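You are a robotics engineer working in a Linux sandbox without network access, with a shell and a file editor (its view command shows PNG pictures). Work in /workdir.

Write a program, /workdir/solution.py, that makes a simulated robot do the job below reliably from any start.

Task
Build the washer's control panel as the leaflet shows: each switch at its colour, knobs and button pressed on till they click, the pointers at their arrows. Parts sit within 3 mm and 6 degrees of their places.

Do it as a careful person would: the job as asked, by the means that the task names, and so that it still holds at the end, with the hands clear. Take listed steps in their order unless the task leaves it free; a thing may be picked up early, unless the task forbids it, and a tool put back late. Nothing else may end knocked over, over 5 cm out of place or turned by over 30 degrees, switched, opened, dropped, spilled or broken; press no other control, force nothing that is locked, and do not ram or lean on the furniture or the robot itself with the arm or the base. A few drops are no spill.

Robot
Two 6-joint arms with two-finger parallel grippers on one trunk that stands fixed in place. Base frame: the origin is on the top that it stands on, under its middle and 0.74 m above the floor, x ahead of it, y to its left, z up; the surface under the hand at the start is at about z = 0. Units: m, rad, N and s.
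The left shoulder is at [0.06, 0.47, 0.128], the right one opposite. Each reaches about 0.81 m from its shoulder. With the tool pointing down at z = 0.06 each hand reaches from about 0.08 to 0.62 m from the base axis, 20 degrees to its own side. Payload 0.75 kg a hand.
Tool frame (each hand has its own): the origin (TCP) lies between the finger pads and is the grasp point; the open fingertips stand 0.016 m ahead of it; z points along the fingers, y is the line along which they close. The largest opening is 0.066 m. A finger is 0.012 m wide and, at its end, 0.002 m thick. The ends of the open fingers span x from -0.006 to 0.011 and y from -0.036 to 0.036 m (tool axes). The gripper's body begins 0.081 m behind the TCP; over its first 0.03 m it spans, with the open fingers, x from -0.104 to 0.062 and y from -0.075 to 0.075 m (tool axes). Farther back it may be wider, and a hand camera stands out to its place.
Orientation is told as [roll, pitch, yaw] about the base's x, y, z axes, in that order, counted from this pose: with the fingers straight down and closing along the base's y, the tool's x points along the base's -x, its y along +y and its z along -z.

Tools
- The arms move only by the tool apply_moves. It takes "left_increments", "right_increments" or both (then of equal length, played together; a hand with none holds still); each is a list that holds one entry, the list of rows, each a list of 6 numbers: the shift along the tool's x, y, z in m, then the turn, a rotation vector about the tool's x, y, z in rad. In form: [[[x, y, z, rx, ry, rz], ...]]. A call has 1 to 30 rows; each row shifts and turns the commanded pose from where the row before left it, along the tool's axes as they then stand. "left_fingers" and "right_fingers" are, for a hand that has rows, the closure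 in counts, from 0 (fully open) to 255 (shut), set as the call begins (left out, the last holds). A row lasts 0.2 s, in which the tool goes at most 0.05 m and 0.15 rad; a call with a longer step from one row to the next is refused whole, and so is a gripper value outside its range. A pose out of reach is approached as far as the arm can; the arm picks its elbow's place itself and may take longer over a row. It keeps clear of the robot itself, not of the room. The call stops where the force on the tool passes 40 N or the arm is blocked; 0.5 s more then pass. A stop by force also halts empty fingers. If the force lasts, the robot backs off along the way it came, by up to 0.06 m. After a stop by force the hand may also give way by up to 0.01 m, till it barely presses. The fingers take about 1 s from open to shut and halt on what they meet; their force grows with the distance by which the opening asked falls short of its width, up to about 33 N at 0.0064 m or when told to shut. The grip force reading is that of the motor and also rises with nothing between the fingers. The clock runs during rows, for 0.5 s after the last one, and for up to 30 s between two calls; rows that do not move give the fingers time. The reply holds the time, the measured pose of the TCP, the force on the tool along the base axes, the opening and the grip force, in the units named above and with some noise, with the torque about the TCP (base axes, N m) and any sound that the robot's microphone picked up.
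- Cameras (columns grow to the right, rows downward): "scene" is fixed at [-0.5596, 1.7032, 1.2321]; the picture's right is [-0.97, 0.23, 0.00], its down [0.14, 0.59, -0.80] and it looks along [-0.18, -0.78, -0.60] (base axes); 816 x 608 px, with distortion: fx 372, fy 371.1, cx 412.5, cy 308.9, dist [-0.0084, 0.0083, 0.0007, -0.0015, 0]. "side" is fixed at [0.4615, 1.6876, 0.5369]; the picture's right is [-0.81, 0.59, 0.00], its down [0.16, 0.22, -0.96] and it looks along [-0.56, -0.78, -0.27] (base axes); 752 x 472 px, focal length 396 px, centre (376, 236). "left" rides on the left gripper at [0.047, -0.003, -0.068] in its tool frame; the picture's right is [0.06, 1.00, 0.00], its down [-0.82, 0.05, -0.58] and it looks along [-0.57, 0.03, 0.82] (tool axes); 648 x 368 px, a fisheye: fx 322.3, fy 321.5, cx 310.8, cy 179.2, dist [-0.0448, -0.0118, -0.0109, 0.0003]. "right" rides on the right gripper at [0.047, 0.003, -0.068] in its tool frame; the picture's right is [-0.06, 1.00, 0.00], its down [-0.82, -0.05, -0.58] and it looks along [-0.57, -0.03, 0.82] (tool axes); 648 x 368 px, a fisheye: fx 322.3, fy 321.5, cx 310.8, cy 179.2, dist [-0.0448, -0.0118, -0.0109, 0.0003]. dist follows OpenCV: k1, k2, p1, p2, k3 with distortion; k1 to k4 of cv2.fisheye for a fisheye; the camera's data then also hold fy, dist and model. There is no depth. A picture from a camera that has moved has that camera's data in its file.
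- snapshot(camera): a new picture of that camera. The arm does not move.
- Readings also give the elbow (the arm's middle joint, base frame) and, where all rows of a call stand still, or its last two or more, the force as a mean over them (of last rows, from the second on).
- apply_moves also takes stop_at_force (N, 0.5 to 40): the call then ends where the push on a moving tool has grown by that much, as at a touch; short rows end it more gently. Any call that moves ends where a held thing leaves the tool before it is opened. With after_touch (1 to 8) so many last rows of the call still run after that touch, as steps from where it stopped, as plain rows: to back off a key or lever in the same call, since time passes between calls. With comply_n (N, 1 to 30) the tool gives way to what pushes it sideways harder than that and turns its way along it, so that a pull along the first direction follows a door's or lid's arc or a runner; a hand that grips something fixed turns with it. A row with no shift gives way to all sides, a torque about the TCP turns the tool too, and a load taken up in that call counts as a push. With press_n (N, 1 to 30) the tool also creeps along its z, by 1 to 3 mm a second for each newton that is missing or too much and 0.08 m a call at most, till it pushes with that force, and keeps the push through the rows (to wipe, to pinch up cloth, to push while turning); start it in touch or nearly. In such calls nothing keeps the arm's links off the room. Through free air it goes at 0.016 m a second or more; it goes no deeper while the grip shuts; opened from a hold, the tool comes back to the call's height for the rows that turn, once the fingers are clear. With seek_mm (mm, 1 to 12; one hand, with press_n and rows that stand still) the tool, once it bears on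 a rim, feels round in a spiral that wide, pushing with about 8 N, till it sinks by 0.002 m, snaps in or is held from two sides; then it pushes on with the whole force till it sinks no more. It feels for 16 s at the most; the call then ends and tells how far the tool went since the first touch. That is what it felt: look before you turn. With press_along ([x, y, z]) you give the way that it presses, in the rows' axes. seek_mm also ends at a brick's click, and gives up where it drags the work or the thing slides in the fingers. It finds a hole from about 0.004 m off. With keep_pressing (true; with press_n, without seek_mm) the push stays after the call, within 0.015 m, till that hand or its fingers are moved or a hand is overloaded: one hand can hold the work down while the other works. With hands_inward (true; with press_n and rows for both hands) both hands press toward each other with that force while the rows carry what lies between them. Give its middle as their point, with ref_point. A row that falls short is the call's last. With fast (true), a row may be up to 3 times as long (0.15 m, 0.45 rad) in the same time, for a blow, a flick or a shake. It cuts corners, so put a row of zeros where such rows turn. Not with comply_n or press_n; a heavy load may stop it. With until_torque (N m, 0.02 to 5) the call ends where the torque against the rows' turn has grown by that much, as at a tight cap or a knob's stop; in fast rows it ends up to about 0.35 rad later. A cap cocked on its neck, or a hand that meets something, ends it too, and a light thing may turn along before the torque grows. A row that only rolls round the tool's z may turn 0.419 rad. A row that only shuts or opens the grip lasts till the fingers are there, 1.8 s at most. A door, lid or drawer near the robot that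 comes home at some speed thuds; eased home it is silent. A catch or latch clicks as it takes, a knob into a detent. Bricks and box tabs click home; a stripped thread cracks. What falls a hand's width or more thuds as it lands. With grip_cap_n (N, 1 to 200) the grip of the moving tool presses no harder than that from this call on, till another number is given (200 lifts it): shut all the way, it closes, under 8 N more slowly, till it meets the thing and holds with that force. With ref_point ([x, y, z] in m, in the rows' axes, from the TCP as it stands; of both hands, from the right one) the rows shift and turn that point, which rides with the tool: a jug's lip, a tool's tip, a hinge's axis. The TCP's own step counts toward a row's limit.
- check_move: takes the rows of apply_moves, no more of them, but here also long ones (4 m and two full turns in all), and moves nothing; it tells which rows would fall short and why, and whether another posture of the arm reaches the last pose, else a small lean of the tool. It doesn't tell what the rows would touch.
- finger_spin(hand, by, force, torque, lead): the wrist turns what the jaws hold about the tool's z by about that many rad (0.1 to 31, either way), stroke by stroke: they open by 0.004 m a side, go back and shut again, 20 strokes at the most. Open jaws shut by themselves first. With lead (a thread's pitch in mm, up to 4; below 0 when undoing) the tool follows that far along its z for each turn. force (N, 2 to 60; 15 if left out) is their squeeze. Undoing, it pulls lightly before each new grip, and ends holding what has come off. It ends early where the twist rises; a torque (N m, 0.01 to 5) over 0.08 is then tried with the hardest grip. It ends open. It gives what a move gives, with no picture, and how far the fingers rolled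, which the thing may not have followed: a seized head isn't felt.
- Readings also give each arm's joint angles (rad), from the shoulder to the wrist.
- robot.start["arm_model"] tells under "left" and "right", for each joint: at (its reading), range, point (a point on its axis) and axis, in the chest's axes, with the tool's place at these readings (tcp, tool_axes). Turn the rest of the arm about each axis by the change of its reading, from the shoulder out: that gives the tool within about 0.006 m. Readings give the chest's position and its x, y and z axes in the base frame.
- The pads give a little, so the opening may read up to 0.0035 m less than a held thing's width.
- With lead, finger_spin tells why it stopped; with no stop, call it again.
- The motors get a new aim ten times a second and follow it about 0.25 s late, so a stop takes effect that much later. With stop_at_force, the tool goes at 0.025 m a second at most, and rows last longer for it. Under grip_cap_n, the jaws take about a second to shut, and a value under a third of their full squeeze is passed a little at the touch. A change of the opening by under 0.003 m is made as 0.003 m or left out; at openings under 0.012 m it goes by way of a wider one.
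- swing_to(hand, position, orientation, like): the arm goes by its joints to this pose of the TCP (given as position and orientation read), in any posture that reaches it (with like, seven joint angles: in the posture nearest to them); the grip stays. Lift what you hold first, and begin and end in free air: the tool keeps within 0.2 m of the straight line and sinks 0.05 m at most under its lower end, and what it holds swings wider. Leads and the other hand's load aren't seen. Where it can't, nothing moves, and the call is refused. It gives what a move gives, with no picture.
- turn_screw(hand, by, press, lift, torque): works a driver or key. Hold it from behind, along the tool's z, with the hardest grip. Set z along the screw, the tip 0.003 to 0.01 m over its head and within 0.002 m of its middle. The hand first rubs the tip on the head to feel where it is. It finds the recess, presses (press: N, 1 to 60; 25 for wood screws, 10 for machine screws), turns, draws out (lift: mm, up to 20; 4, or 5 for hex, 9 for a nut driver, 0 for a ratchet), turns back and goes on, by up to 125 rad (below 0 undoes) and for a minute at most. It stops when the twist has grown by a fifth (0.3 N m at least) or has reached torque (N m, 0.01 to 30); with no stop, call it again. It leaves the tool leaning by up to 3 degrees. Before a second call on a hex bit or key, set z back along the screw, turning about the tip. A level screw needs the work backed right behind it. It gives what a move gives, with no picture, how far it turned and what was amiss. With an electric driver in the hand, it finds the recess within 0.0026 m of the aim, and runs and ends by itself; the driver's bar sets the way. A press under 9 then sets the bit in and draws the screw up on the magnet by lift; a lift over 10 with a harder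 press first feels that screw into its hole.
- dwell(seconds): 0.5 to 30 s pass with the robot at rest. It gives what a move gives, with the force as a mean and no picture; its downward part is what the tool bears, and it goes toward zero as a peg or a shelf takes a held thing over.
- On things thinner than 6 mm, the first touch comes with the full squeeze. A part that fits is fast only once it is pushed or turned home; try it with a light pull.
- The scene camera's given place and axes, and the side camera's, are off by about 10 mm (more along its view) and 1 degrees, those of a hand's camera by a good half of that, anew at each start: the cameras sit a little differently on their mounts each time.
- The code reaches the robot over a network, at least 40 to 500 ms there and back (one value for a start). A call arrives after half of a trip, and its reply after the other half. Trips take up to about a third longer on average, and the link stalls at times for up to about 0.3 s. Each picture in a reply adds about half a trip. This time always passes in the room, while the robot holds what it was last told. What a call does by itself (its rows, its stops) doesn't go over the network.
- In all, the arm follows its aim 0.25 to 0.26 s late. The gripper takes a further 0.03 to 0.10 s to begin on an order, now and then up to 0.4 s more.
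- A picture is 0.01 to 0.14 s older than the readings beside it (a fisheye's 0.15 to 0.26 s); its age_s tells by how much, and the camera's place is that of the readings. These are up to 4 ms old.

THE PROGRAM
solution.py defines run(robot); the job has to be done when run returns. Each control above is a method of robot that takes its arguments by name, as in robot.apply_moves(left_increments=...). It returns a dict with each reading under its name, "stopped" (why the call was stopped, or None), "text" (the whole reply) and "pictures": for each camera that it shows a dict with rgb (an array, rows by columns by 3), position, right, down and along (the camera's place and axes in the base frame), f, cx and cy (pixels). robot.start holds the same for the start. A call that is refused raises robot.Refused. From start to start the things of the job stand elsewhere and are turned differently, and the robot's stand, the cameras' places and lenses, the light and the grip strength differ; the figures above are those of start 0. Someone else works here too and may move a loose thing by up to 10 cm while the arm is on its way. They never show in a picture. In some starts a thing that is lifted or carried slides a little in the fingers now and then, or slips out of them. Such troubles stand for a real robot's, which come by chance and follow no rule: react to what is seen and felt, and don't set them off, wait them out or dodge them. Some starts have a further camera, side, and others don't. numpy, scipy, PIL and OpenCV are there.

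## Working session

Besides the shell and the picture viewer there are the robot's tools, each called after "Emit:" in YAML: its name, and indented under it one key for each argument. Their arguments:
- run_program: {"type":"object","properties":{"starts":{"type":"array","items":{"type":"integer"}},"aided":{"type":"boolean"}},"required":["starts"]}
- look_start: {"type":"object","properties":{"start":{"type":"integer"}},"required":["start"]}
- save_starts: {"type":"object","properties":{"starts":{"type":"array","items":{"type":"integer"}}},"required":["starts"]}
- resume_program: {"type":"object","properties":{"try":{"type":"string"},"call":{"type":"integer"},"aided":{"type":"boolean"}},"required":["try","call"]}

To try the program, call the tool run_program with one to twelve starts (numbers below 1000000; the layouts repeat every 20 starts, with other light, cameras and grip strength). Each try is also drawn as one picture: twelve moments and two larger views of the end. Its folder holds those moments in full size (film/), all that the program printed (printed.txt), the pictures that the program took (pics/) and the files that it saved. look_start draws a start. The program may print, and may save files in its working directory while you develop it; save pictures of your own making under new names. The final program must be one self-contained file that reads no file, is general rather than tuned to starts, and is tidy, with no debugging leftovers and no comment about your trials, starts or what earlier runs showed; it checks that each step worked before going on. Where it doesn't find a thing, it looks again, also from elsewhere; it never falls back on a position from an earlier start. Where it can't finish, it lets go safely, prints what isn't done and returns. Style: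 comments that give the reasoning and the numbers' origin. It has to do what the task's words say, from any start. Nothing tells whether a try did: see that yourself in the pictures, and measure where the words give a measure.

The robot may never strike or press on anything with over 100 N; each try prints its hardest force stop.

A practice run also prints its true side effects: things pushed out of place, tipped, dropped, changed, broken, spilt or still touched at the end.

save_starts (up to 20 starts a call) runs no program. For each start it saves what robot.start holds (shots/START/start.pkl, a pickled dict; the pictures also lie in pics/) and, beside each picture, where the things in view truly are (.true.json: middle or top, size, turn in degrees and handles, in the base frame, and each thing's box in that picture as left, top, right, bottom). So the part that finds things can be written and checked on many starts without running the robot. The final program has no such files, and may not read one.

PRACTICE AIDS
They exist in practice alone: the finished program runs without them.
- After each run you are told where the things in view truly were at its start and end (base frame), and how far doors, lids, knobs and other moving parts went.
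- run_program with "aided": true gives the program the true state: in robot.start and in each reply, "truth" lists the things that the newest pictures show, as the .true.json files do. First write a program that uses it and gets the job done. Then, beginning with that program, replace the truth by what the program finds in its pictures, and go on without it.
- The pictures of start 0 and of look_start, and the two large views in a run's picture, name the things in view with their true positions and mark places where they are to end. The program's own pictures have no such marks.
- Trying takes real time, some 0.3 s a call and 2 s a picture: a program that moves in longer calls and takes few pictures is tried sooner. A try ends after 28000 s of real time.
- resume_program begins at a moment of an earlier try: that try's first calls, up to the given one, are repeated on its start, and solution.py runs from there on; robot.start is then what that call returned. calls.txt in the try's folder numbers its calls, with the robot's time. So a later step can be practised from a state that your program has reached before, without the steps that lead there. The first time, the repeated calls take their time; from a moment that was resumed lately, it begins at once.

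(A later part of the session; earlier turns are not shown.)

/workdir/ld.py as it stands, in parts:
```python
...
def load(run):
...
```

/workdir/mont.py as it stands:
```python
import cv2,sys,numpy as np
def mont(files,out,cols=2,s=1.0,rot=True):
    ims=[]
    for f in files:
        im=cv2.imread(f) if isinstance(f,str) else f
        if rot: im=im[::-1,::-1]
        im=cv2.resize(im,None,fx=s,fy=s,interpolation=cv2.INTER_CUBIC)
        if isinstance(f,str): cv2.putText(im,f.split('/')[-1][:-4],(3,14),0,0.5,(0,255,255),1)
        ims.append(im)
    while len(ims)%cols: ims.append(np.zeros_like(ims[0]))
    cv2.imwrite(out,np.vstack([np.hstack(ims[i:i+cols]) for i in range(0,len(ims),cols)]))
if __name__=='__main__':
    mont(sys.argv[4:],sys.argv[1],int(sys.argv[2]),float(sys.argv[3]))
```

View /workdir/runs/005_start16/film.png

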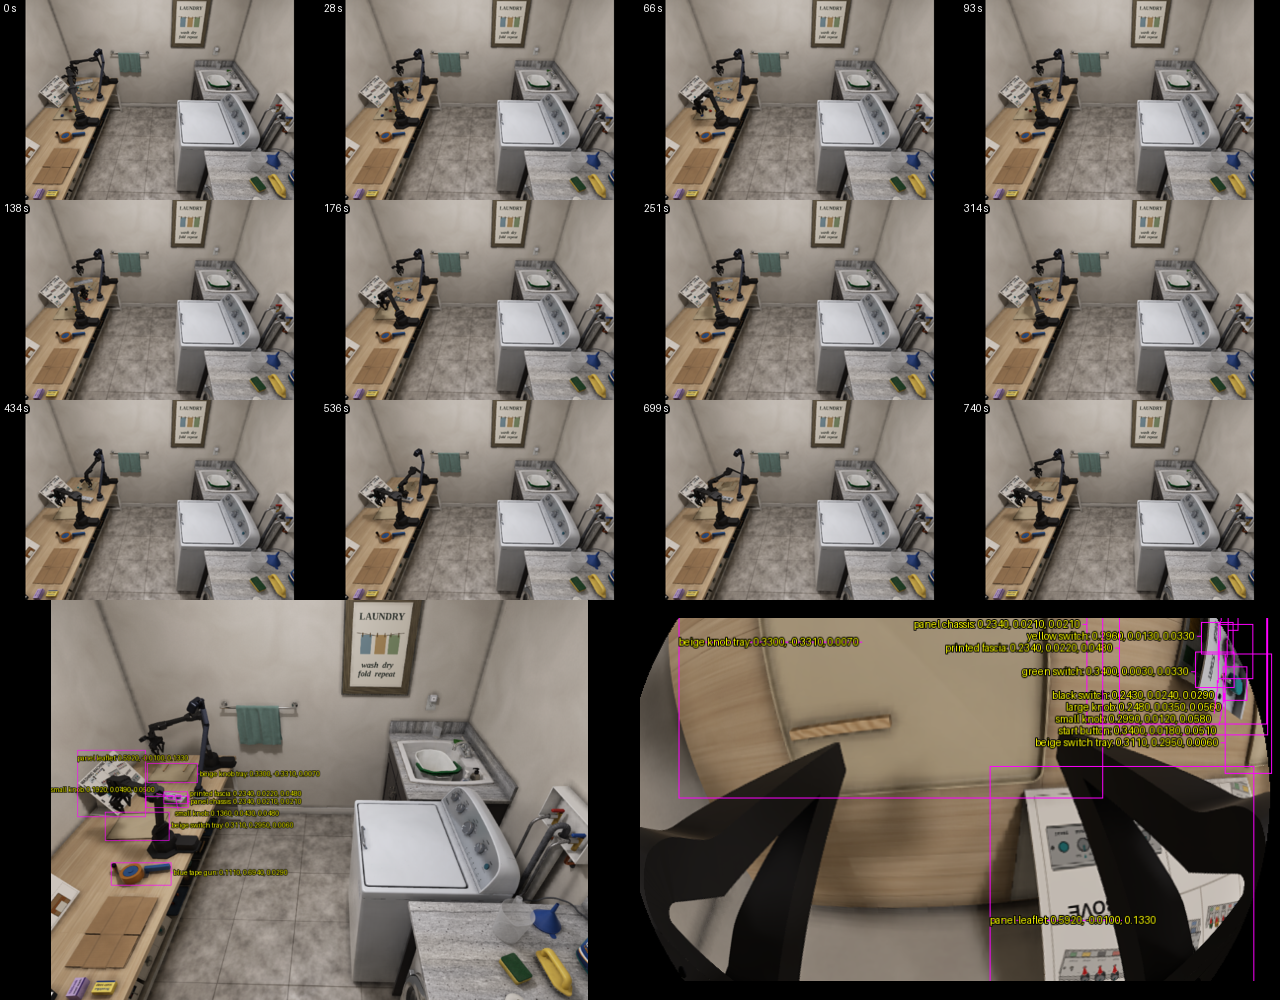

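```bash
cd /workdir && cut -c1-130 runs/005_start16/printed.txt | sed -n 150,260p | grep -v "hover\|at grasp\|closed\|settled"; grep -n "SEATED\|SOUND" runs/005_start36/printed.txt runs/005_start56/printed.txt | cut -c1-170
```

```text
[287 478]   z -1.40 22 [-0.27 -2.89 -8.02 -1.28 -0.18  0.37] [-1.8 -8.2 25.3] 27.80
[288 479]   z -9.00 26 [-0.37 -2.53 -8.24 -0.42 -0.06  0.4 ] [ 1.3 11.8 32.9] 27.80
[295 490] SEATED blue 0.23 [0.3  3.31 0.8  0.35 2.61 0.69] truth (array([ 0.39,  4.71, 46.  ,  3.  ]), 1)
[305 506] held 0.48 34.33 [ 0.22  1.13 -0.91  1.89 -0.33  0.03] sigma [0.17 0.21 0.5  1.43 0.7  1.15]
[309 515] held 0.36 26.61 [ 0.24 -0.56 -0.17 -1.07 -0.8  -0.24]
[309 515] fascia 0.46 104.72 [ 0.48  2.65  0.29  0.01  0.08 -1.3 ]
[311 519]   z 14 0 [-0.4  -0.58 13.62 -0.2   0.26  0.14] [ 4.6 17.6  1.5] 28.00
[312 520]   z 11 0 [-0.37 -0.02 11.71  0.33 -0.14 -0.11] [1.1 3.9 2.9] 28.00
[313 522]   z 8 0 [ 0.83  2.77 12.34  0.89 -0.14 -0.12] [-2.4 -3.4  0.9] 28.00
[314 524]   z 5 0 [ 0.29  2.42 11.63  0.83  0.09  0.06] [ 0.9 -0.8  7.2] 28.00
[315 525]   z 2 0 [ 0.3   3.44  9.49  1.18  0.09 -0.2 ] [ 4.3 13.  12.5] 28.00
[316 527]   z 8.50 3 [ 0.72  0.39 12.1   0.21 -0.08 -0.12] [-0.9 -4.5  1.1] 28.00
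[317 529]   z 11.10 6 [ 0.35  0.08  9.14 -0.2   0.1   0.34] [ 1.5  8.7 10.7] 28.00
[318 530]   z 8.10 10 [ 0.2  -0.01  8.56 -0.08 -0.19  0.46] [ 5.2 17.  13.7] 28.00
[319 531]   z 7.60 14 [ 0.09  0.01  8.1   0.21 -0.02 -0.04] [ 2.2  9.2 14.2] 28.00
[320 534]   z 7.10 18 [-0.12 -0.66  4.47 -0.19 -0.13 -0.09] [-1.8 -4.4 19.8] 28.00
[321 536]   z 3.50 22 [-0.32 -1.53  0.28 -0.36 -0.12 -0.  ] [ 0.9  7.1 24.7] 28.40
[322 538] stopped right stopped in row 7 (right hand): the force on the tool passed its limit at 40 N (the readings are from after
[322 538]   z -0.70 26 [-0.39 -1.82 -6.64 -0.82 -0.23  0.02] [0.7 2.5 2.3] 27.80
[325 545] SOUND heard: thud
[329 549] SEATED red 0.00 [-0.  0. -0.  0. -0.  0.] truth (array([ 0.78, 17.83, 39.  ,  2.  ]), 2)
[338 563] held 0.76 64.85 [ 0.01  0.71  1.64  1.02  0.09 -0.03] sigma [0.13 0.19 0.24 0.77 0.58 0.67]
[342 571] held 0.56 48.89 [ 0.08 -0.15  0.35 -0.05 -0.13  0.33]
[342 571] fascia 0.54 92.87 [-0.73 -0.37 -0.1  -0.    0.01  0.07]
[348 580]   z 14 0 [ 1.6  -0.78 12.64 -0.08  0.27 -0.15] [0.3 1.1 0.5] 35.80
[349 582]   z 11 0 [-0.58  0.19 11.44  0.04 -0.14  0.26] [4.2 8.5 9.1] 35.80
[350 583]   z 8 0 [-0.42  0.89 11.06  0.33  0.21 -0.07] [ 4.1 14.6 12. ] 35.80
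[351 584]   z 5 0 [-0.38  1.71 11.35  0.84 -0.2   0.11] [ 6.1 15.   9.7] 35.80
[352 586]   z 2 0 [-0.29  1.88 11.31  0.95 -0.03  0.17] [-2.9 -9.   2. ] 35.80
[353 587]   z 10.30 3 [ 0.49  0.41 11.66  0.44 -0.14 -0.07] [ -7.2 -18.2  -2.9] 35.80
[354 589]   z 10.70 6 [ 0.84  0.08 10.79  0.15 -0.14 -0.07] [-3.1 -7.7  8.9] 35.80
[355 590]   z 9.80 10 [ 0.66  0.57  9.61 -0.13  0.1  -0.2 ] [ -3.4 -10.   12.3] 35.80
[356 592]   z 8.60 14 [ 0.12 -2.27  0.91 -0.82 -0.12  0.25] [ 5.4 17.1 13.2] 36.00
[357 594]   z -0.10 18 [ 0.21 -2.43  0.63 -0.25 -0.18  0.28] [ 3.5 11.8 20.2] 36.00
[358 596]   z -0.40 22 [-0.06 -1.83 -6.98 -0.76 -0.17  0.07] [ -5.4 -14.4  21.6] 35.80
[359 598]   z -8.00 26 [-0.03 -1.59 -7.23 -0.48 -0.11  0.14] [ 3.6 12.6 30.9] 35.80
[366 608] SEATED black 0.02 [-0.13  1.2   0.76 -0.26 -0.    0.  ] truth (array([ 2.27, 17.76, 40.  ,  0.  ]), 18)
[379 628] held 0.60 42.71 [ 0.02  1.14 -1.18  1.93  0.19  0.36] sigma [0.17 0.26 0.4  1.07 0.73 1.12]
[383 636] held 0.48 34.22 [ 0.23 -0.88  0.66 -1.89 -0.72  0.07]
[383 636] fascia 0.72 113.14 [ 0.3  -2.17 -0.14  0.02 -0.13  1.03]
[389 646]   z 14 0 [ 0.27  0.23 13.66  0.15 -0.03 -0.39] [ 6.4 13.4  7.1] 27.80
[390 647]   z 11 0 [ 0.55  0.34 13.44  0.26 -0.02 -0.38] [4.1 9.7 5.2] 27.80
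[391 648]   z 8 0 [ 1.84  1.23 12.51  0.43 -0.13 -0.04] [3.8 7.7 7.6] 27.80
[392 650]   z 5 0 [ 2.21  1.72 11.89  0.66 -0.3  -0.15] [ 7.1 12.3 11.8] 27.80
[393 651]   z 2 0 [ 2.31  2.29 11.55  0.95 -0.36 -0.2 ] [ 6.6 13.1  9.8] 27.80
[394 652]   z 10.60 3 [ 1.84  0.88 12.    0.76  0.28  0.22] [-2.2 -5.8 -3. ] 27.80
[395 654]   z 11.00 6 [ 1.34  0.22 12.    0.03 -0.37  0.07] [ -5.7 -13.4   5.8] 27.80
[396 656]   z 11.00 10 [ 1.68 -0.   11.59  0.03 -0.36  0.08] [ 6.1 13.3 17. ] 27.80
[397 658]   z 10.60 14 [ 1.65  0.06 10.94  0.14 -0.13  0.09] [ 6.1  9.3 20.5] 27.80
[398 659]   z 9.90 18 [ 1.45 -0.65  9.47 -0.03 -0.13  0.09] [ 2.9  4.3 21.5] 28.00
[399 661]   z 8.50 22 [ 2.12 -1.71  3.85 -0.72 -0.13  0.11] [ 3.7  5.1 26.1] 27.80
[400 662]   z 2.90 26 [ 2.34 -2.27 -1.95 -0.72 -0.24 -0.14] [ 8.1 12.2 23.2] 27.20
[407 673] SEATED yellow 0.15 [2.51 3.25 0.54 0.47 0.56 0.  ] truth (array([ 0.41,  5.4 , 40.  , -3.  ]), 30)
[417 689] held 0.92 40.21 [-1.26  0.11  0.06  0.94  0.25  0.03] sigma [0.16 0.18 0.48 2.58 1.58 2.99]
[421 697] held 0.62 30.16 [-0.05 -0.39  0.39 -0.16 -2.27  0.  ]
[421 697] fascia 0.70 92.25 [ 0.54  0.33  0.07 -0.   -0.04  0.04]
[427 707]   z 14 0 [-0.24 -0.51 12.39 -0.14  0.28  0.42] [ -9.1 -14.2  -0.9] 20.80
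[428 709]   z 11 0 [-0.42  1.46 11.1   0.27 -0.25 -0.14] [ 3.6  6.2 -0.2] 20.80
[429 711]   z 8 0 [-0.72  2.   10.31  0.78 -0.02 -0.06] [ 7.2 13.5  8.7] 20.80
[430 712]   z 5 0 [-0.92  0.83 10.44  0.49  0.1   0.05] [-3.8 -1.9  3.4] 20.80
[431 714]   z 2 0 [-0.3   1.65  9.93  0.67 -0.19 -0.23] [2.6 8.  7.7] 20.80
[432 715]   z 8.90 3 [-0.52 -1.56  6.25 -0.31 -0.13  0.35] [-12.3 -17.6  -1.9] 20.80
[433 717]   z 5.20 6 [-0.56  1.01  3.32  0.1  -0.13 -0.04] [-4.7 -6.1  7. ] 20.80
[434 718]   z 2.30 10 [-0.45  1.35  2.52  0.1  -0.13 -0.03] [ 3.2  6.  10. ] 20.60
[435 720]   z 1.50 14 [-0.61  1.67  1.37  0.5  -0.18  0.1 ] [ 9.6 17.9 17.4] 20.60
[436 722]   z 0.40 18 [-1.05  0.65 -0.87  0.1  -0.18  0.34] [-6.2 -8.1 18.5] 20.60
[437 724]   z -1.90 22 [-1.49 -0.3  -4.57 -0.53 -0.13  0.29] [-5.  -5.6 24.6] 19.80
[438 725] stopped right stopped in row 3 (right hand): the force on the tool passed its limit at 40 N (the readings are from after
[438 725]   z -5.60 26 [-1.76 -0.14 -4.12 -0.13 -0.24  0.25] [1.6 4.  5.4] 19.60
[441 732] SOUND heard: thud
[445 736] SEATED green 0.00 [-0.  0. -0. -0. -0.  0.] truth (array([ -4.04,  20.92,  43.  , -31.  ]), 2)
real 1214.8517167568207
runs/005_start36/printed.txt:35:[57 90] SEATED blue 0.15 [-1.65 -0.55 -0.15  1.58 -0.92 -0.05] truth (array([ 15.2 , 175.22,   4.  ,  -5.  ]), 90)
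runs/005_start36/printed.txt:51:[94 141] SEATED red 0.22 [-0.28  0.63 -0.27 -0.42  0.16 -0.63] truth (array([11.68, -5.59, 15.  , -7.  ]), 0)
runs/005_start36/printed.txt:67:[135 197] SEATED black 0.66 [-2.12  0.43  4.59  1.25 -2.82 -1.59] truth (array([-3.03, -1.01,  7.  , -3.  ]), 19)
runs/005_start36/printed.txt:83:[170 250] SEATED yellow 0.18 [ 0.57  0.24  0.22 -0.73  1.3  -0.81] truth (array([-0.28,  1.06,  4.  , -4.  ]), 20)
runs/005_start36/printed.txt:100:[207 304] SEATED green 0.09 [ 0.27 -0.09 -0.55  0.15  1.31 -1.06] truth (array([ -2.84, 243.64,   4.  ,  41.  ]), 90)
runs/005_start36/printed.txt:133:[256 392] SEATED fascia 0.19 [ 2.12  0.82  0.7  -0.03  2.69 -0.11] truth (array([ 4.86, 63.42, 20.82, -0.  ]), 29)
runs/005_start36/printed.txt:154:[289 442] SEATED blue 0.17 [-3.22 -0.32  0.23 -0.02  1.15 -0.01] truth (array([-0.36,  3.51,  7.  , -2.  ]), 24)
runs/005_start36/printed.txt:175:[327 499] SEATED red 0.15 [-0.09 -2.72 -1.39  0.98  0.58 -0.12] truth (array([ 7.97, 13.34, 33.  , 56.  ]), 101)
runs/005_start36/printed.txt:197:[367 557] SEATED black 0.22 [-0.84 -0.68 -0.33 -0.33  0.71 -0.06] truth (array([ -23.75, -108.65,    0.  ,  -22.  ]), 0)
runs/005_start36/printed.txt:219:[407 615] SEATED yellow 0.12 [-1.29 -0.88 -1.15 -0.74 -0.45 -0.1 ] truth (array([  1.9 , -31.19,   7.  , -15.  ]), 180)
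runs/005_start36/printed.txt:240:[444 670] SEATED green 0.32 [-1.21  0.21 -0.78 -0.24 -0.75 -0.03] truth (array([-0.93,  1.29,  6.  ,  3.  ]), 24)
runs/005_start56/printed.txt:34:[56 90] SEATED blue 0.54 [ 1.77  3.53  1.56  5.82 -1.9  -3.75] truth (array([ 0.45, -3.85,  7.  , -1.  ]), 23)
runs/005_start56/printed.txt:50:[91 140] SEATED red 0.84 [-0.44 -0.42  1.07  0.18  0.72  0.21] truth (array([-0.11, -0.09,  7.  ,  0.  ]), 0)
runs/005_start56/printed.txt:66:[132 198] SEATED black 0.80 [ 0.11  0.56 -2.56  0.17  3.6  -0.1 ] truth (array([ 0.18, -0.39,  7.  ,  0.  ]), 0)
runs/005_start56/printed.txt:82:[169 254] SEATED yellow 0.28 [-0.54  2.14  0.02 -0.03 -3.04 -0.39] truth (array([-4.84, -5.09, 15.  , -1.  ]), 0)
runs/005_start56/printed.txt:98:[207 308] SEATED green 0.12 [-1.01 -0.14  0.26  0.29 -1.01 -0.15] truth (array([ 8.32, -4.97, 15.  , -2.  ]), 0)
runs/005_start56/printed.txt:130:[259 401] SEATED fascia 0.20 [-0.06  0.92 -0.39  0.32  1.95  0.43] truth (array([ 0.39, 60.1 , 22.  , -0.  ]), 31)
runs/005_start56/printed.txt:151:[294 454] SEATED blue 0.58 [-3.57  3.53  2.   -0.25 -1.71  2.69] truth (array([-3.01,  3.66, 39.  ,  3.  ]), 1)
runs/005_start56/printed.txt:168:[320 496] SOUND heard: snap
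runs/005_start56/printed.txt:173:[331 510] SEATED red 0.78 [-0.33  1.17  2.57 -0.54 -2.66 -0.36] truth (array([-0.05,  0.01, 38.  , -1.  ]), 0)
runs/005_start56/printed.txt:194:[369 566] SEATED black 0.18 [-0.26 -1.21  0.61  0.33  0.37 -0.34] truth (array([  -1.82, -106.03,    0.  ,  -29.  ]), 0)
runs/005_start56/printed.txt:215:[410 627] SEATED yellow 0.15 [-1.77 -1.93 -1.01  0.21  1.06 -0.9 ] truth (array([ 24.28, -16.21,   8.  ,   5.  ]), 93)
runs/005_start56/printed.txt:231:[437 669] SOUND heard: snap
runs/005_start56/printed.txt:237:[449 685] SEATED green 0.22 [ 0.11  1.75  0.11 -0.15  0.62 -0.01] truth (array([-0.3 , -1.64, 38.  , -2.  ]), 0)
```

```bash
cd /workdir && cat lib.py fake.py c2.py; ls runs/005_start56 runs/005_start56/pics | head -30
```

```text
import glob,pickle,json,sys,time
for f in sorted(glob.glob('/workdir/src/*.py')): exec(compile(open(f).read(),f,'exec'))
from ld import load
from mont import mont
np.set_printoptions(precision=2,suppress=True,linewidth=190)
def camT(p): return frame(p['position'],Rotation.from_matrix(np.array([p['right'],p['down'],p['along']]).T).as_matrix())
def toolT(r,h): return frame(r[h+'_position'],Rotation.from_euler('xyz',r[h+'_orientation']).as_matrix()@np.diag([-1.,1,-1]))
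def truthT(t): return upright([t['centre'][0],t['centre'][1],t['foot_top_z'][0]],t['yaw']*DEG)
def tw(t): return np.r_[t[:3]/MM,t[3:]/DEG]
def draw(image,items,s=2,gamma=0.8,crop=None):
    im=cv2.resize((255*(np.clip(image.rgb,0,255)/255)**gamma).astype(np.uint8)[...,::-1],None,fx=s,fy=s,interpolation=cv2.INTER_CUBIC)
    for it in items:
        shape,pose=it[:2]; o=Outline(image,shape,pose,it[2] if len(it)>2 else ())
        if not len(o.points): continue
        off,tr=o.search(2)
        for p,t,d in zip(o.pixels,tr,off):
            cv2.circle(im,tuple((((p+0.5)*s-0.5)*16).round().astype(int)),12,(0,255,0) if t>0 and abs(d)<1 else (255,0,255),-1,cv2.LINE_AA,4)
    if crop is not None: im=im[int(crop[1]*s):int(crop[3]*s),int(crop[0]*s):int(crop[2]*s)]
    return im
def rect(image,Tco,xr,yr,z,res):
    xs=np.arange(xr[0],xr[1],res); ys=np.arange(yr[1],yr[0],-res); A,B=np.meshgrid(xs,ys)
    uv=image.lens.pixels(carry(Tco,np.stack([A,B,np.full_like(A,z)],-1))).astype(np.float32)
    return np.clip(cv2.remap(image.rgb,uv[...,0],uv[...,1],cv2.INTER_CUBIC),0,255).astype(np.uint8)[...,::-1]
from geo import grid
def wood(rgb):
    a=rgb[::3,::3].reshape(-1,3).astype(float); a=a[a.sum(1)>150]; ch=(a[:,0]-a[:,2])/a.sum(1)
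    return np.median(a[ch>np.percentile(ch,50)],0)
def bal(rgb): return np.array([1.12,1,0.81])*140/wood(rgb)
def fingers0(w):
    s=Shape()
    for side in(-1,1):
        def P(x,y,z): return np.array([x,side*(w/MM/2+y),z])
        def line(p,q,out,n):
            t=unit(q-p); eye=np.array([47,0,-68.])-p; eye=unit(eye-t*(eye@t)); o=np.cross(t,eye); o=o*np.sign(o@out)
            s.edge(p,q,eye+0.01*o,-eye+0.01*o,'black',count=n)
        line(P(-1,-.26,16),P(9,-.26,16),Z,10)
        line(P(-.93,0,16),P(-18.3,4.63,-34),-side*Y,30)
        p,q=P(9.26,2.25,16),P(19.44,23.1,-34); line(p,p+0.7*(q-p),X+side*Y+Z,25)
    return s.done()
def fingerbody0(w):
    s=Shape()
    for side in(-1,1):
        f=lambda pts: [[x,side*(w/MM/2+y),z] for x,y,z in pts]
        s.solid(f([(-1,-.3,16),(9.3,-.3,16),(9.3,2.3,16),(-1,2.3,16),(-30,7.5,-68),(18,5,-40),(20,24,-36),(10,45,-75),(-30,45,-75)]))
        s.solid(f([(x,y,z) for y in(4,26) for x,z in((10,-36),(21,-39),(25,-44),(25,-52),(20,-60),(10,-75))]))
    return s.done()
def calib(p,r,h):
    T=inverse(camT(p))@toolT(r,h); im=Image(p,bal(p['rgb'])); sh=fingers0(r[h+'_gripper_width'])
    fits=[Fit(im,sh,nudged(T,np.r_[dx,dy,0,0,0,0]*MM),T,weights(4.5,0.5),(24,16,8,4,2,2)) for dx in(-5,0,5) for dy in(-5,0,5)]
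    return T,max(fits,key=lambda f:f.size).pose
def loadimgs(run):
    P,L=load(run); C={}
    for p in P:
        h=p['cam']
        if h not in('left','right'): continue
        if h not in C: C[h]=calib(p,p['r'],h)+(bal(p['rgb']),)
        T0,T1,b=C[h]; b=b*np.mean(bal(p['rgb'])/b)
        im=Image(p,b); im.screens=[(T1,fingerbody0(p['r'][h+'_gripper_width']),0.001)]
        im.tool=camT(p)@T0; im.cam_tool=T1; im.base_cam=im.tool@inverse(T1); im.p=p; im.tag=p['tag']; im.h=h
        p['im']=im
    return [p['im'] for p in P if 'im' in p],L

def revive(d):
    p=dict(d['p']); p['rgb']=cv2.imdecode(np.frombuffer(p['png'],np.uint8),1)
    im=Image(p,np.array([1.12,1,0.81])*140/d['wood']); im.__dict__.update(d)
    im.screens=[(d['cam_tool'],fingerbody0(p['r'][d['h']+'_gripper_width']),0.001)]
    return im
"""A kinematic stand-in to catch slips of the pen before a run."""
import pickle,sys,json,glob,os
exec(open('/workdir/solution.py').read())
class Fake:
    class Refused(Exception): pass
    def __init__(s,st):
        s.start=pickle.load(open(f'/workdir/shots/{st}/start.pkl','rb'))
        th={}
        for f in glob.glob(f'/workdir/shots/{st}/pics/*.true.json'):
            for t in json.load(open(f))['things']: th[(t['name'],tuple(t['centre']))]=t
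        s.start['truth']=list(th.values()); s.r=dict(s.start); s.arms={h:Arm(s,h) for h in('left','right')}; s.rows=0; s.r["text"]=""
    def apply_moves(s,**kw):
        for h,a in s.arms.items():
            for r in kw.get(h+'_increments',[[]])[0]:
                assert np.linalg.norm(r[:3])<=0.05 and np.linalg.norm(r[3:])<=0.15,r
                a.command=nudged(a.command,np.array(r)); q=a.chain.refine(a.command,a.joints); s.rows+=1
                if q is None or np.any(q<a.chain.limits[:,0]) or np.any(q>a.chain.limits[:,1]): print('OUT OF REACH',h,q)
                else: a.joints=q
            s.r[h+'_position']=a.command[:3,3]; s.r[h+'_orientation']=Rotation.from_matrix(a.command[:3,:3]@DOWN).as_euler('xyz'); s.r[h+'_joint angles']=np.insert(a.joints,2,0)
        return {**s.r,'pictures':{}}
    def snapshot(s,camera): return dict(text="",pictures={camera:s.start['pictures'][camera]},truth=s.start['truth'],stopped=None)
os.chdir('/tmp')
for st in sys.argv[1:]:
    f=Fake(int(st)); run(f); print('rows',f.rows)
from lib import *
from fa1 import ftruth
class R0:
    def __init__(s,start): s.start=start
SH={'panel chassis':chassis_shape(),'printed fascia':fascia_shape(),'small knob':cap_shape('small knob'),'large knob':cap_shape('large knob'),'start button':cap_shape('button'),**{c+' switch':switch_shape(c) for c in SLOTS}}
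def tpose(t):
    if 'fascia' in t['name']: return ftruth(t)
    return truthT(t)@frame([0,-0.0052 if 'switch' in t['name'] else 0,0])
if __name__=='__main__':
    ALL=pickle.load(open('c1.pkl','rb')); OUT={}
    for st in ALL:
        L=pickle.load(open(f'runs/004_start{st}/log.pkl','rb')); A={h:Arm(R0(L[0]['r']),h) for h in('left','right')}; S=[]
        for d in ALL[st]:
            if d['tag'] in('wall','') or d['tag'].startswith('fing'): continue
            im=revive(d); q=A[d['h']].chain.refine(camT(d['p'])@d['given'],d['joints'])
            for t in d['truth']:
                if t['name'] not in SH: continue
                P=inverse(im.base_cam)@tpose(t)
                if np.linalg.norm(P[:3,3])>(0.4 if 'chassis' in t['name'] else 0.33): continue
                f=Fit(im,SH[t['name']],P,P,weights([4,4,3],[1,1,2]),(8,5,3,2,2))
                if f.match>0.6 and f.size>35: S.append(dict(h=d['h'],q=d['joints'],T=f.pose,I=f.information,name=t['name'],key=(t['name'],tuple(t['centre'])),t=tpose(t),tag=d['tag'],m=d['cam_tool'],match=f.match,size=f.size,dq=q-d['joints']))
        OUT[st]=(S,L[0]['r']); print(st,len(S),np.abs([s['dq'] for s in S]).mean(0)*1e3)
    pickle.dump(OUT,open('c2.pkl','wb'))
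runs/005_start56:
calls.txt
film
film.png
log.pkl
pics
printed.txt
solution.py

runs/005_start56/pics:
000_left.json
000_left.png
000_right.json
000_right.png
000_scene.json
000_scene.png
000_side.json
000_side.png
004_left.json
004_left.png
006_left.json
006_left.png
009_left.json
009_left.png
011_left.json
011_left.png
014_left.json
014_left.png
016_left.json
016_left.png
```

```bash
cd /workdir && sed -n 152,173p runs/005_start56/printed.txt | cut -c1-130; ls runs/005_start56/pics/*.png | sed 's/.*\///' | tr '\n' ' '; cat mont.py; python3 - <<'E'
import pickle
L=pickle.load(open('runs/005_start56/log.pkl','rb'))
print(L[321]['r']['text']); print({k:v for k,v in L[321]['r'].items() if k not in('truth','text','pictures')})
for t in L[331]['r']['truth']: print(t)
E
```

```text
[297 459] small knob hover 0.81 68.85 [-0.48 -4.76  0.59  0.02 -0.   -0.13]
[299 463] settled 1 [-0.1  -0.16  0.98 -0.12  0.31  0.33]
[300 463] at grasp 0.67 62.89 [-0.18 -0.52  0.29  0.07  0.03 -0.25]
[301 465] closed 28.00 27.70 [ 0.09 -0.06  1.37 -0.02  0.27  0.33]
[303 468] held 0.52 35.56 [ 0.13  1.17 -0.59  0.82  0.1   0.28] sigma [0.21 0.25 0.54 1.03 0.77 1.09]
[307 476] held 0.47 32.86 [ 0.11 -1.05  1.27 -0.88 -0.35 -0.13]
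[307 476] fascia 0.40 58.79 [ 0.18 -1.4  -0.11 -0.01  0.07 -0.73]
[312 482] settled 5 [-1.17 -0.7  -0.66 -0.05  0.28 -0.1 ]
[313 484]   z 14 0 [-0.52  0.07 12.3   0.19  0.09 -0.07] [2.  7.8 5.7] 28.00
[314 486]   z 11 0 [-0.55  0.96 14.21  0.05  0.04  0.19] [ -5.3 -17.   -2.7] 28.00
[315 487]   z 8 0 [-0.52  0.55  8.6   0.28 -0.13  0.24] [0.6 4.1 4.5] 28.00
[316 488]   z 5 0 [-0.52 -0.6   6.24  0.08 -0.13 -0.22] [0.5 4.6 3.6] 28.00
[317 490]   z 2 0 [-0.4   0.01  3.93  0.08 -0.13 -0.21] [-0.8 -1.6  3.5] 28.00
[318 491]   z 2.90 3 [-0.33  0.57  3.56  0.16  0.4   0.27] [ -3.9 -10.8   5.5] 28.00
[319 492]   z 2.60 6 [-0.21  0.62  2.85  0.05 -0.29  0.36] [ 0.4  0.4 13.7] 28.00
[320 494]   z 1.90 10 [-0.12  0.67  2.85  0.11 -0.29  0.25] [ 2.  11.1 13.7] 28.00
[320 496] SOUND heard: snap
[321 496]   z 1.80 14 [-0.28  0.13  1.94  0.18 -0.29  0.09] [ 2.3 13.4 19.7] 28.00
[322 497]   z 0.90 18 [-0.42  0.1   1.83  0.17 -0.17  0.21] [-3.7 -9.1 20.6] 28.00
[323 499]   z 0.80 22 [-0.15 -1.   -4.81 -0.82 -0.5   0.56] [ -3.  -10.   20.8] 28.00
[324 500]   z -5.80 26 [ -0.3   -1.79 -11.03  -0.65  -0.49   0.61] [ 2.9 15.1 25.4] 28.00
[331 510] SEATED red 0.78 [-0.33  1.17  2.57 -0.54 -2.66 -0.36] truth (array([-0.05,  0.01, 38.  , -1.  ]), 0)
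000_left.png 000_right.png 000_scene.png 000_side.png 004_left.png 006_left.png 009_left.png 011_left.png 014_left.png 016_left.png 019_left.png 021_left.png 024_left.png 027_left.png 029_left.png 031_left.png 034_left.png 036_left.png 038_left.png 047_left.png 051_left.png 055_left.png 070_left.png 074_left.png 076_left.png 078_left.png 081_left.png 083_left.png 085_left.png 089_left.png 093_left.png 097_left.png 112_left.png 116_left.png 118_left.png 120_left.png 122_left.png 125_left.png 127_left.png 135_left.png 139_left.png 142_left.png 159_left.png 163_left.png 165_left.png 167_left.png 169_left.png 171_left.png 173_left.png 178_left.png 181_left.png 186_left.png 200_left.png 204_left.png 206_left.png 208_left.png 210_left.png 212_left.png 214_left.png 219_left.png 222_left.png 225_left.png 242_left.png 246_right.png 248_right.png 251_right.png 253_right.png 255_right.png 257_right.png 259_right.png 262_right.png 265_right.png 271_right.png 274_right.png 278_right.png 293_right.png 298_right.png 302_right.png 306_right.png 309_right.png 313_right.png 330_right.png 336_right.png 339_right.png 342_right.png 345_right.png 350_right.png 370_right.png 375_right.png 378_right.png 383_right.png 386_right.png 391_right.png 410_right.png 415_right.png 418_right.png 425_right.png 428_right.png 433_right.png 453_right.png 458_right.png 461_right.png 466_right.png 469_right.png 473_right.png 493_right.png 498_right.png import cv2,sys,numpy as np
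def mont(files,out,cols=2,s=1.0,rot=True):
    ims=[]
    for f in files:
        im=cv2.imread(f) if isinstance(f,str) else f
        if rot: im=im[::-1,::-1]
        im=cv2.resize(im,None,fx=s,fy=s,interpolation=cv2.INTER_CUBIC)
        if isinstance(f,str): cv2.putText(im,f.split('/')[-1][:-4],(3,14),0,0.5,(0,255,255),1)
        ims.append(im)
    while len(ims)%cols: ims.append(np.zeros_like(ims[0]))
    cv2.imwrite(out,np.vstack([np.hstack(ims[i:i+cols]) for i in range(0,len(ims),cols)]))
if __name__=='__main__':
    mont(sys.argv[4:],sys.argv[1],int(sys.argv[2]),float(sys.argv[3]))
time_s: 495.5
left_position: [0.2901, 0.3599, 0.2039]
left_orientation: [-0.044, 0.017, -0.017]
left_wrist_force: [0.3, -0.2, 0.9]
left_mean force: [0.01, -0.09, -0.04]
left_torque: [0.01, -0.05, 0.04]
left_gripper_width: 0.0658
left_gripper_force: 0.1
left_joint angles: [0.41, -0.34, 0.0, 2.002, 0.047, 1.48, 0.389]
left_elbow: [0.02, 0.4879, 0.4308]
right_position: [0.1853, 0.0359, 0.0629]
right_orientation: [0.065, -0.033, 1.316]
right_wrist_force: [2.3, 13.4, 19.7]
right_mean force: [2.15, 12.39, 19.91]
right_torque: [-0.32, 0.06, 0.03]
right_gripper_width: 0.028
right_gripper_force: 28.1
right_joint angles: [1.304, 0.625, 0.0, 1.196, 0.068, 1.29, -0.033]
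right_elbow: [0.1188, -0.254, 0.336]
right joints allow a turn about the tool's z of: [2.967, -2.967]
chest position: [-0.0, -0.0003, 0.1281]
chest axes: [[1.0, 0.0, 0.0001], [0.0, 1.0, 0.0], [-0.0001, 0.0, 1.0]]
head pan, tilt: [-0.115, 1.117]
heard: snap
{'stopped': None, 'time_s': 495.5, 'left_position': [0.2901, 0.3599, 0.2039], 'left_orientation': [-0.044, 0.017, -0.017], 'left_wrist_force': [0.3, -0.2, 0.9], 'left_mean force': [0.01, -0.09, -0.04], 'left_torque': [0.01, -0.05, 0.04], 'left_gripper_width': 0.0658, 'left_gripper_force': 0.1, 'left_joint angles': [0.41, -0.34, 0.0, 2.002, 0.047, 1.48, 0.389], 'left_elbow': [0.02, 0.4879, 0.4308], 'right_position': [0.1853, 0.0359, 0.0629], 'right_orientation': [0.065, -0.033, 1.316], 'right_wrist_force': [2.3, 13.4, 19.7], 'right_mean force': [2.15, 12.39, 19.91], 'right_torque': [-0.32, 0.06, 0.03], 'right_gripper_width': 0.028, 'right_gripper_force': 28.1, 'right_joint angles': [1.304, 0.625, 0.0, 1.196, 0.068, 1.29, -0.033], 'right_elbow': [0.1188, -0.254, 0.336], "right joints allow a turn about the tool's z of": [2.967, -2.967], 'chest position': [-0.0, -0.0003, 0.1281], 'chest axes': [[1.0, 0.0, 0.0001], [0.0, 1.0, 0.0], [-0.0001, 0.0, 1.0]], 'head pan, tilt': [-0.115, 1.117], 'heard': 'snap'}
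{'name': 'panel chassis', 'centre': [0.234, 0.022, 0.021], 'size': [0.276, 0.092, 0.042], 'yaw': -12.0, 'tilt': 0, 'foot_top_z': [0.0, 0.042]}
{'name': 'blue switch', 'centre': [0.135, 0.035, 0.031], 'size': [0.028, 0.034, 0.043], 'yaw': -12.0, 'tilt': 64, 'foot_top_z': [0.007, 0.056]}
{'name': 'red switch', 'centre': [0.189, 0.037, 0.029], 'size': [0.028, 0.034, 0.043], 'yaw': -12.0, 'tilt': 0, 'foot_top_z': [0.007, 0.05]}
{'name': 'black switch', 'centre': [0.243, 0.025, 0.029], 'size': [0.028, 0.034, 0.043], 'yaw': -12.0, 'tilt': 0, 'foot_top_z': [0.007, 0.05]}
{'name': 'yellow switch', 'centre': [0.291, 0.01, 0.037], 'size': [0.028, 0.034, 0.043], 'yaw': -13.0, 'tilt': 0, 'foot_top_z': [0.015, 0.058]}
{'name': 'green switch', 'centre': [0.348, -0.002, 0.037], 'size': [0.02, 0.034, 0.043], 'yaw': -14.0, 'tilt': 0, 'foot_top_z': [0.015, 0.058]}
{'name': 'printed fascia', 'centre': [0.248, 0.086, 0.031], 'size': [0.28, 0.084, 0.021], 'yaw': -12.0, 'tilt': 31, 'foot_top_z': [0.0, 0.062], 'handles': [[0.255, 0.119, 0.013]]}
{'name': 'small knob', 'centre': [0.134, 0.046, 0.049], 'size': [0.029, 0.029, 0.02], 'yaw': -9.0, 'tilt': 1, 'foot_top_z': [0.039, 0.059]}
{'name': 'small knob', 'centre': [0.187, 0.032, 0.048], 'size': [0.029, 0.029, 0.02], 'yaw': -13.0, 'tilt': 0, 'foot_top_z': [0.038, 0.058]}
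{'name': 'large knob', 'centre': [0.37, -0.136, 0.01], 'size': [0.037, 0.037, 0.02], 'yaw': -48.0, 'tilt': 0, 'foot_top_z': [0.0, 0.02]}
{'name': 'small knob', 'centre': [0.385, -0.255, 0.014], 'size': [0.029, 0.029, 0.02], 'yaw': -29.0, 'tilt': 0, 'foot_top_z': [0.004, 0.024]}
{'name': 'start button', 'centre': [0.441, -0.284, 0.012], 'size': [0.022, 0.022, 0.016], 'yaw': -89.0, 'tilt': 0, 'foot_top_z': [0.004, 0.02]}
{'name': 'beige switch tray', 'centre': [0.311, 0.295, 0.006], 'size': [0.25, 0.31, 0.012], 'yaw': -86.0, 'tilt': 0, 'foot_top_z': [0.0, 0.012]}
{'name': 'panel leaflet', 'centre': [0.592, -0.01, 0.133], 'size': [0.42, 0.193, 0.265], 'yaw': -90.0, 'tilt': 0, 'foot_top_z': [0.0, 0.265]}
{'name': 'beige knob tray', 'centre': [0.33, -0.33, 0.007], 'size': [0.25, 0.31, 0.014], 'yaw': -89.0, 'tilt': 0, 'foot_top_z': [0.0, 0.014]}
{'name': 'blue tape gun', 'centre': [0.111, 0.694, 0.029], 'size': [0.307, 0.125, 0.058], 'yaw': 10.0, 'tilt': 0, 'foot_top_z': [0.0, 0.058], 'handles': [[0.022, 0.661, 0.029]]}
```

```bash
cd /workdir && P=runs/005_start56/pics; python3 mont.py v/a.png 2 1.0 $P/097_left.png $P/112_left.png $P/278_right.png $P/293_right.png $P/350_right.png $P/370_right.png $P/375_right.png $P/498_right.png
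```

```text
(no output)
```

View /workdir/v/a.png

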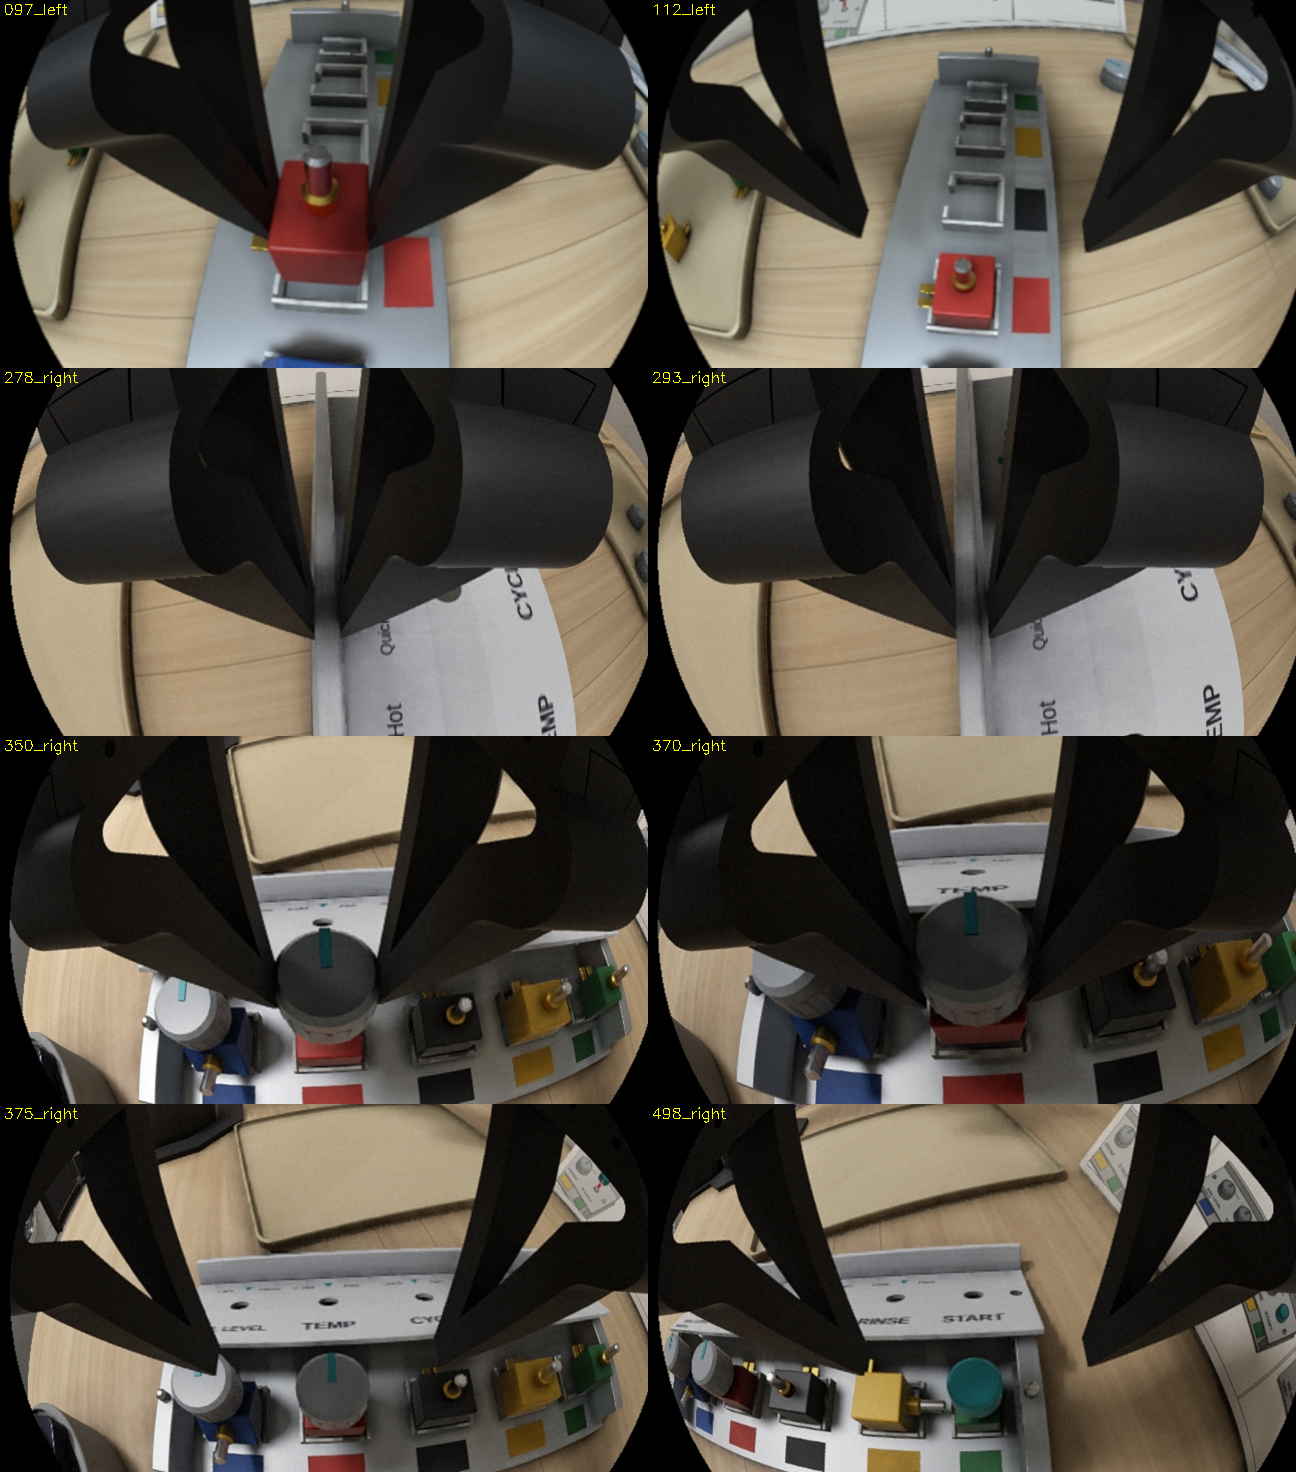

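```bash
cd /workdir && rm -f ch1.pkl ch2.pkl ch3.pkl && cat lay.py && python3 lay.py
```

```text
import json,glob,cv2,numpy as np
def layout(s):
    th={}
    for f in glob.glob(f'/workdir/shots/{s}/pics/*.true.json'):
        for t in json.load(open(f))['things']: th[(t['name'],tuple(t['centre']))]=t
    return list(th.values())
S=330
def px(p): return (int((0.58-p[1])*S),int((0.62-p[0])*S))
def box(im,c,size,yaw,col,th=1):
    a=np.radians(yaw);R=np.array([[np.cos(a),-np.sin(a)],[np.sin(a),np.cos(a)]])
    cv2.polylines(im,[np.array([px(np.array(c[:2])+R@(np.array(k)*size[:2])/2) for k in((1,1),(1,-1),(-1,-1),(-1,1))])],True,col,th,cv2.LINE_AA)
def top(s):
    im=np.full((int(0.68*S),int(1.18*S),3),255,np.uint8)
    for sg in(-1,1): cv2.circle(im,px((0.06,sg*0.47)),int(0.56*S),(200,200,255),1)
    cv2.circle(im,px((0,0)),int(.05*S),(0,0,0),1)
    for t in layout(s):
        n=t['name']
        col={'b':(255,0,0),'r':(0,0,255),'y':(0,200,200),'g':(0,160,0),'s':(120,120,120),'l':(60,60,60),'p':(150,0,150)}[n[0]] if 'tray' not in n and 'black' not in n else (0,0,0)
        if 'tape' in n: continue
        box(im,t['centre'],np.array(t['size']),t['yaw'],col)
    cv2.putText(im,str(s),(3,14),0,0.5,(0,0,0),1); cv2.rectangle(im,(0,0),im.shape[1::-1],(0,0,0))
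    return im
if __name__=='__main__':
    ims=[top(s) for s in range(20)]
    cv2.imwrite('v/a.png',np.vstack([np.hstack(ims[i:i+4]) for i in range(0,20,4)]))
```

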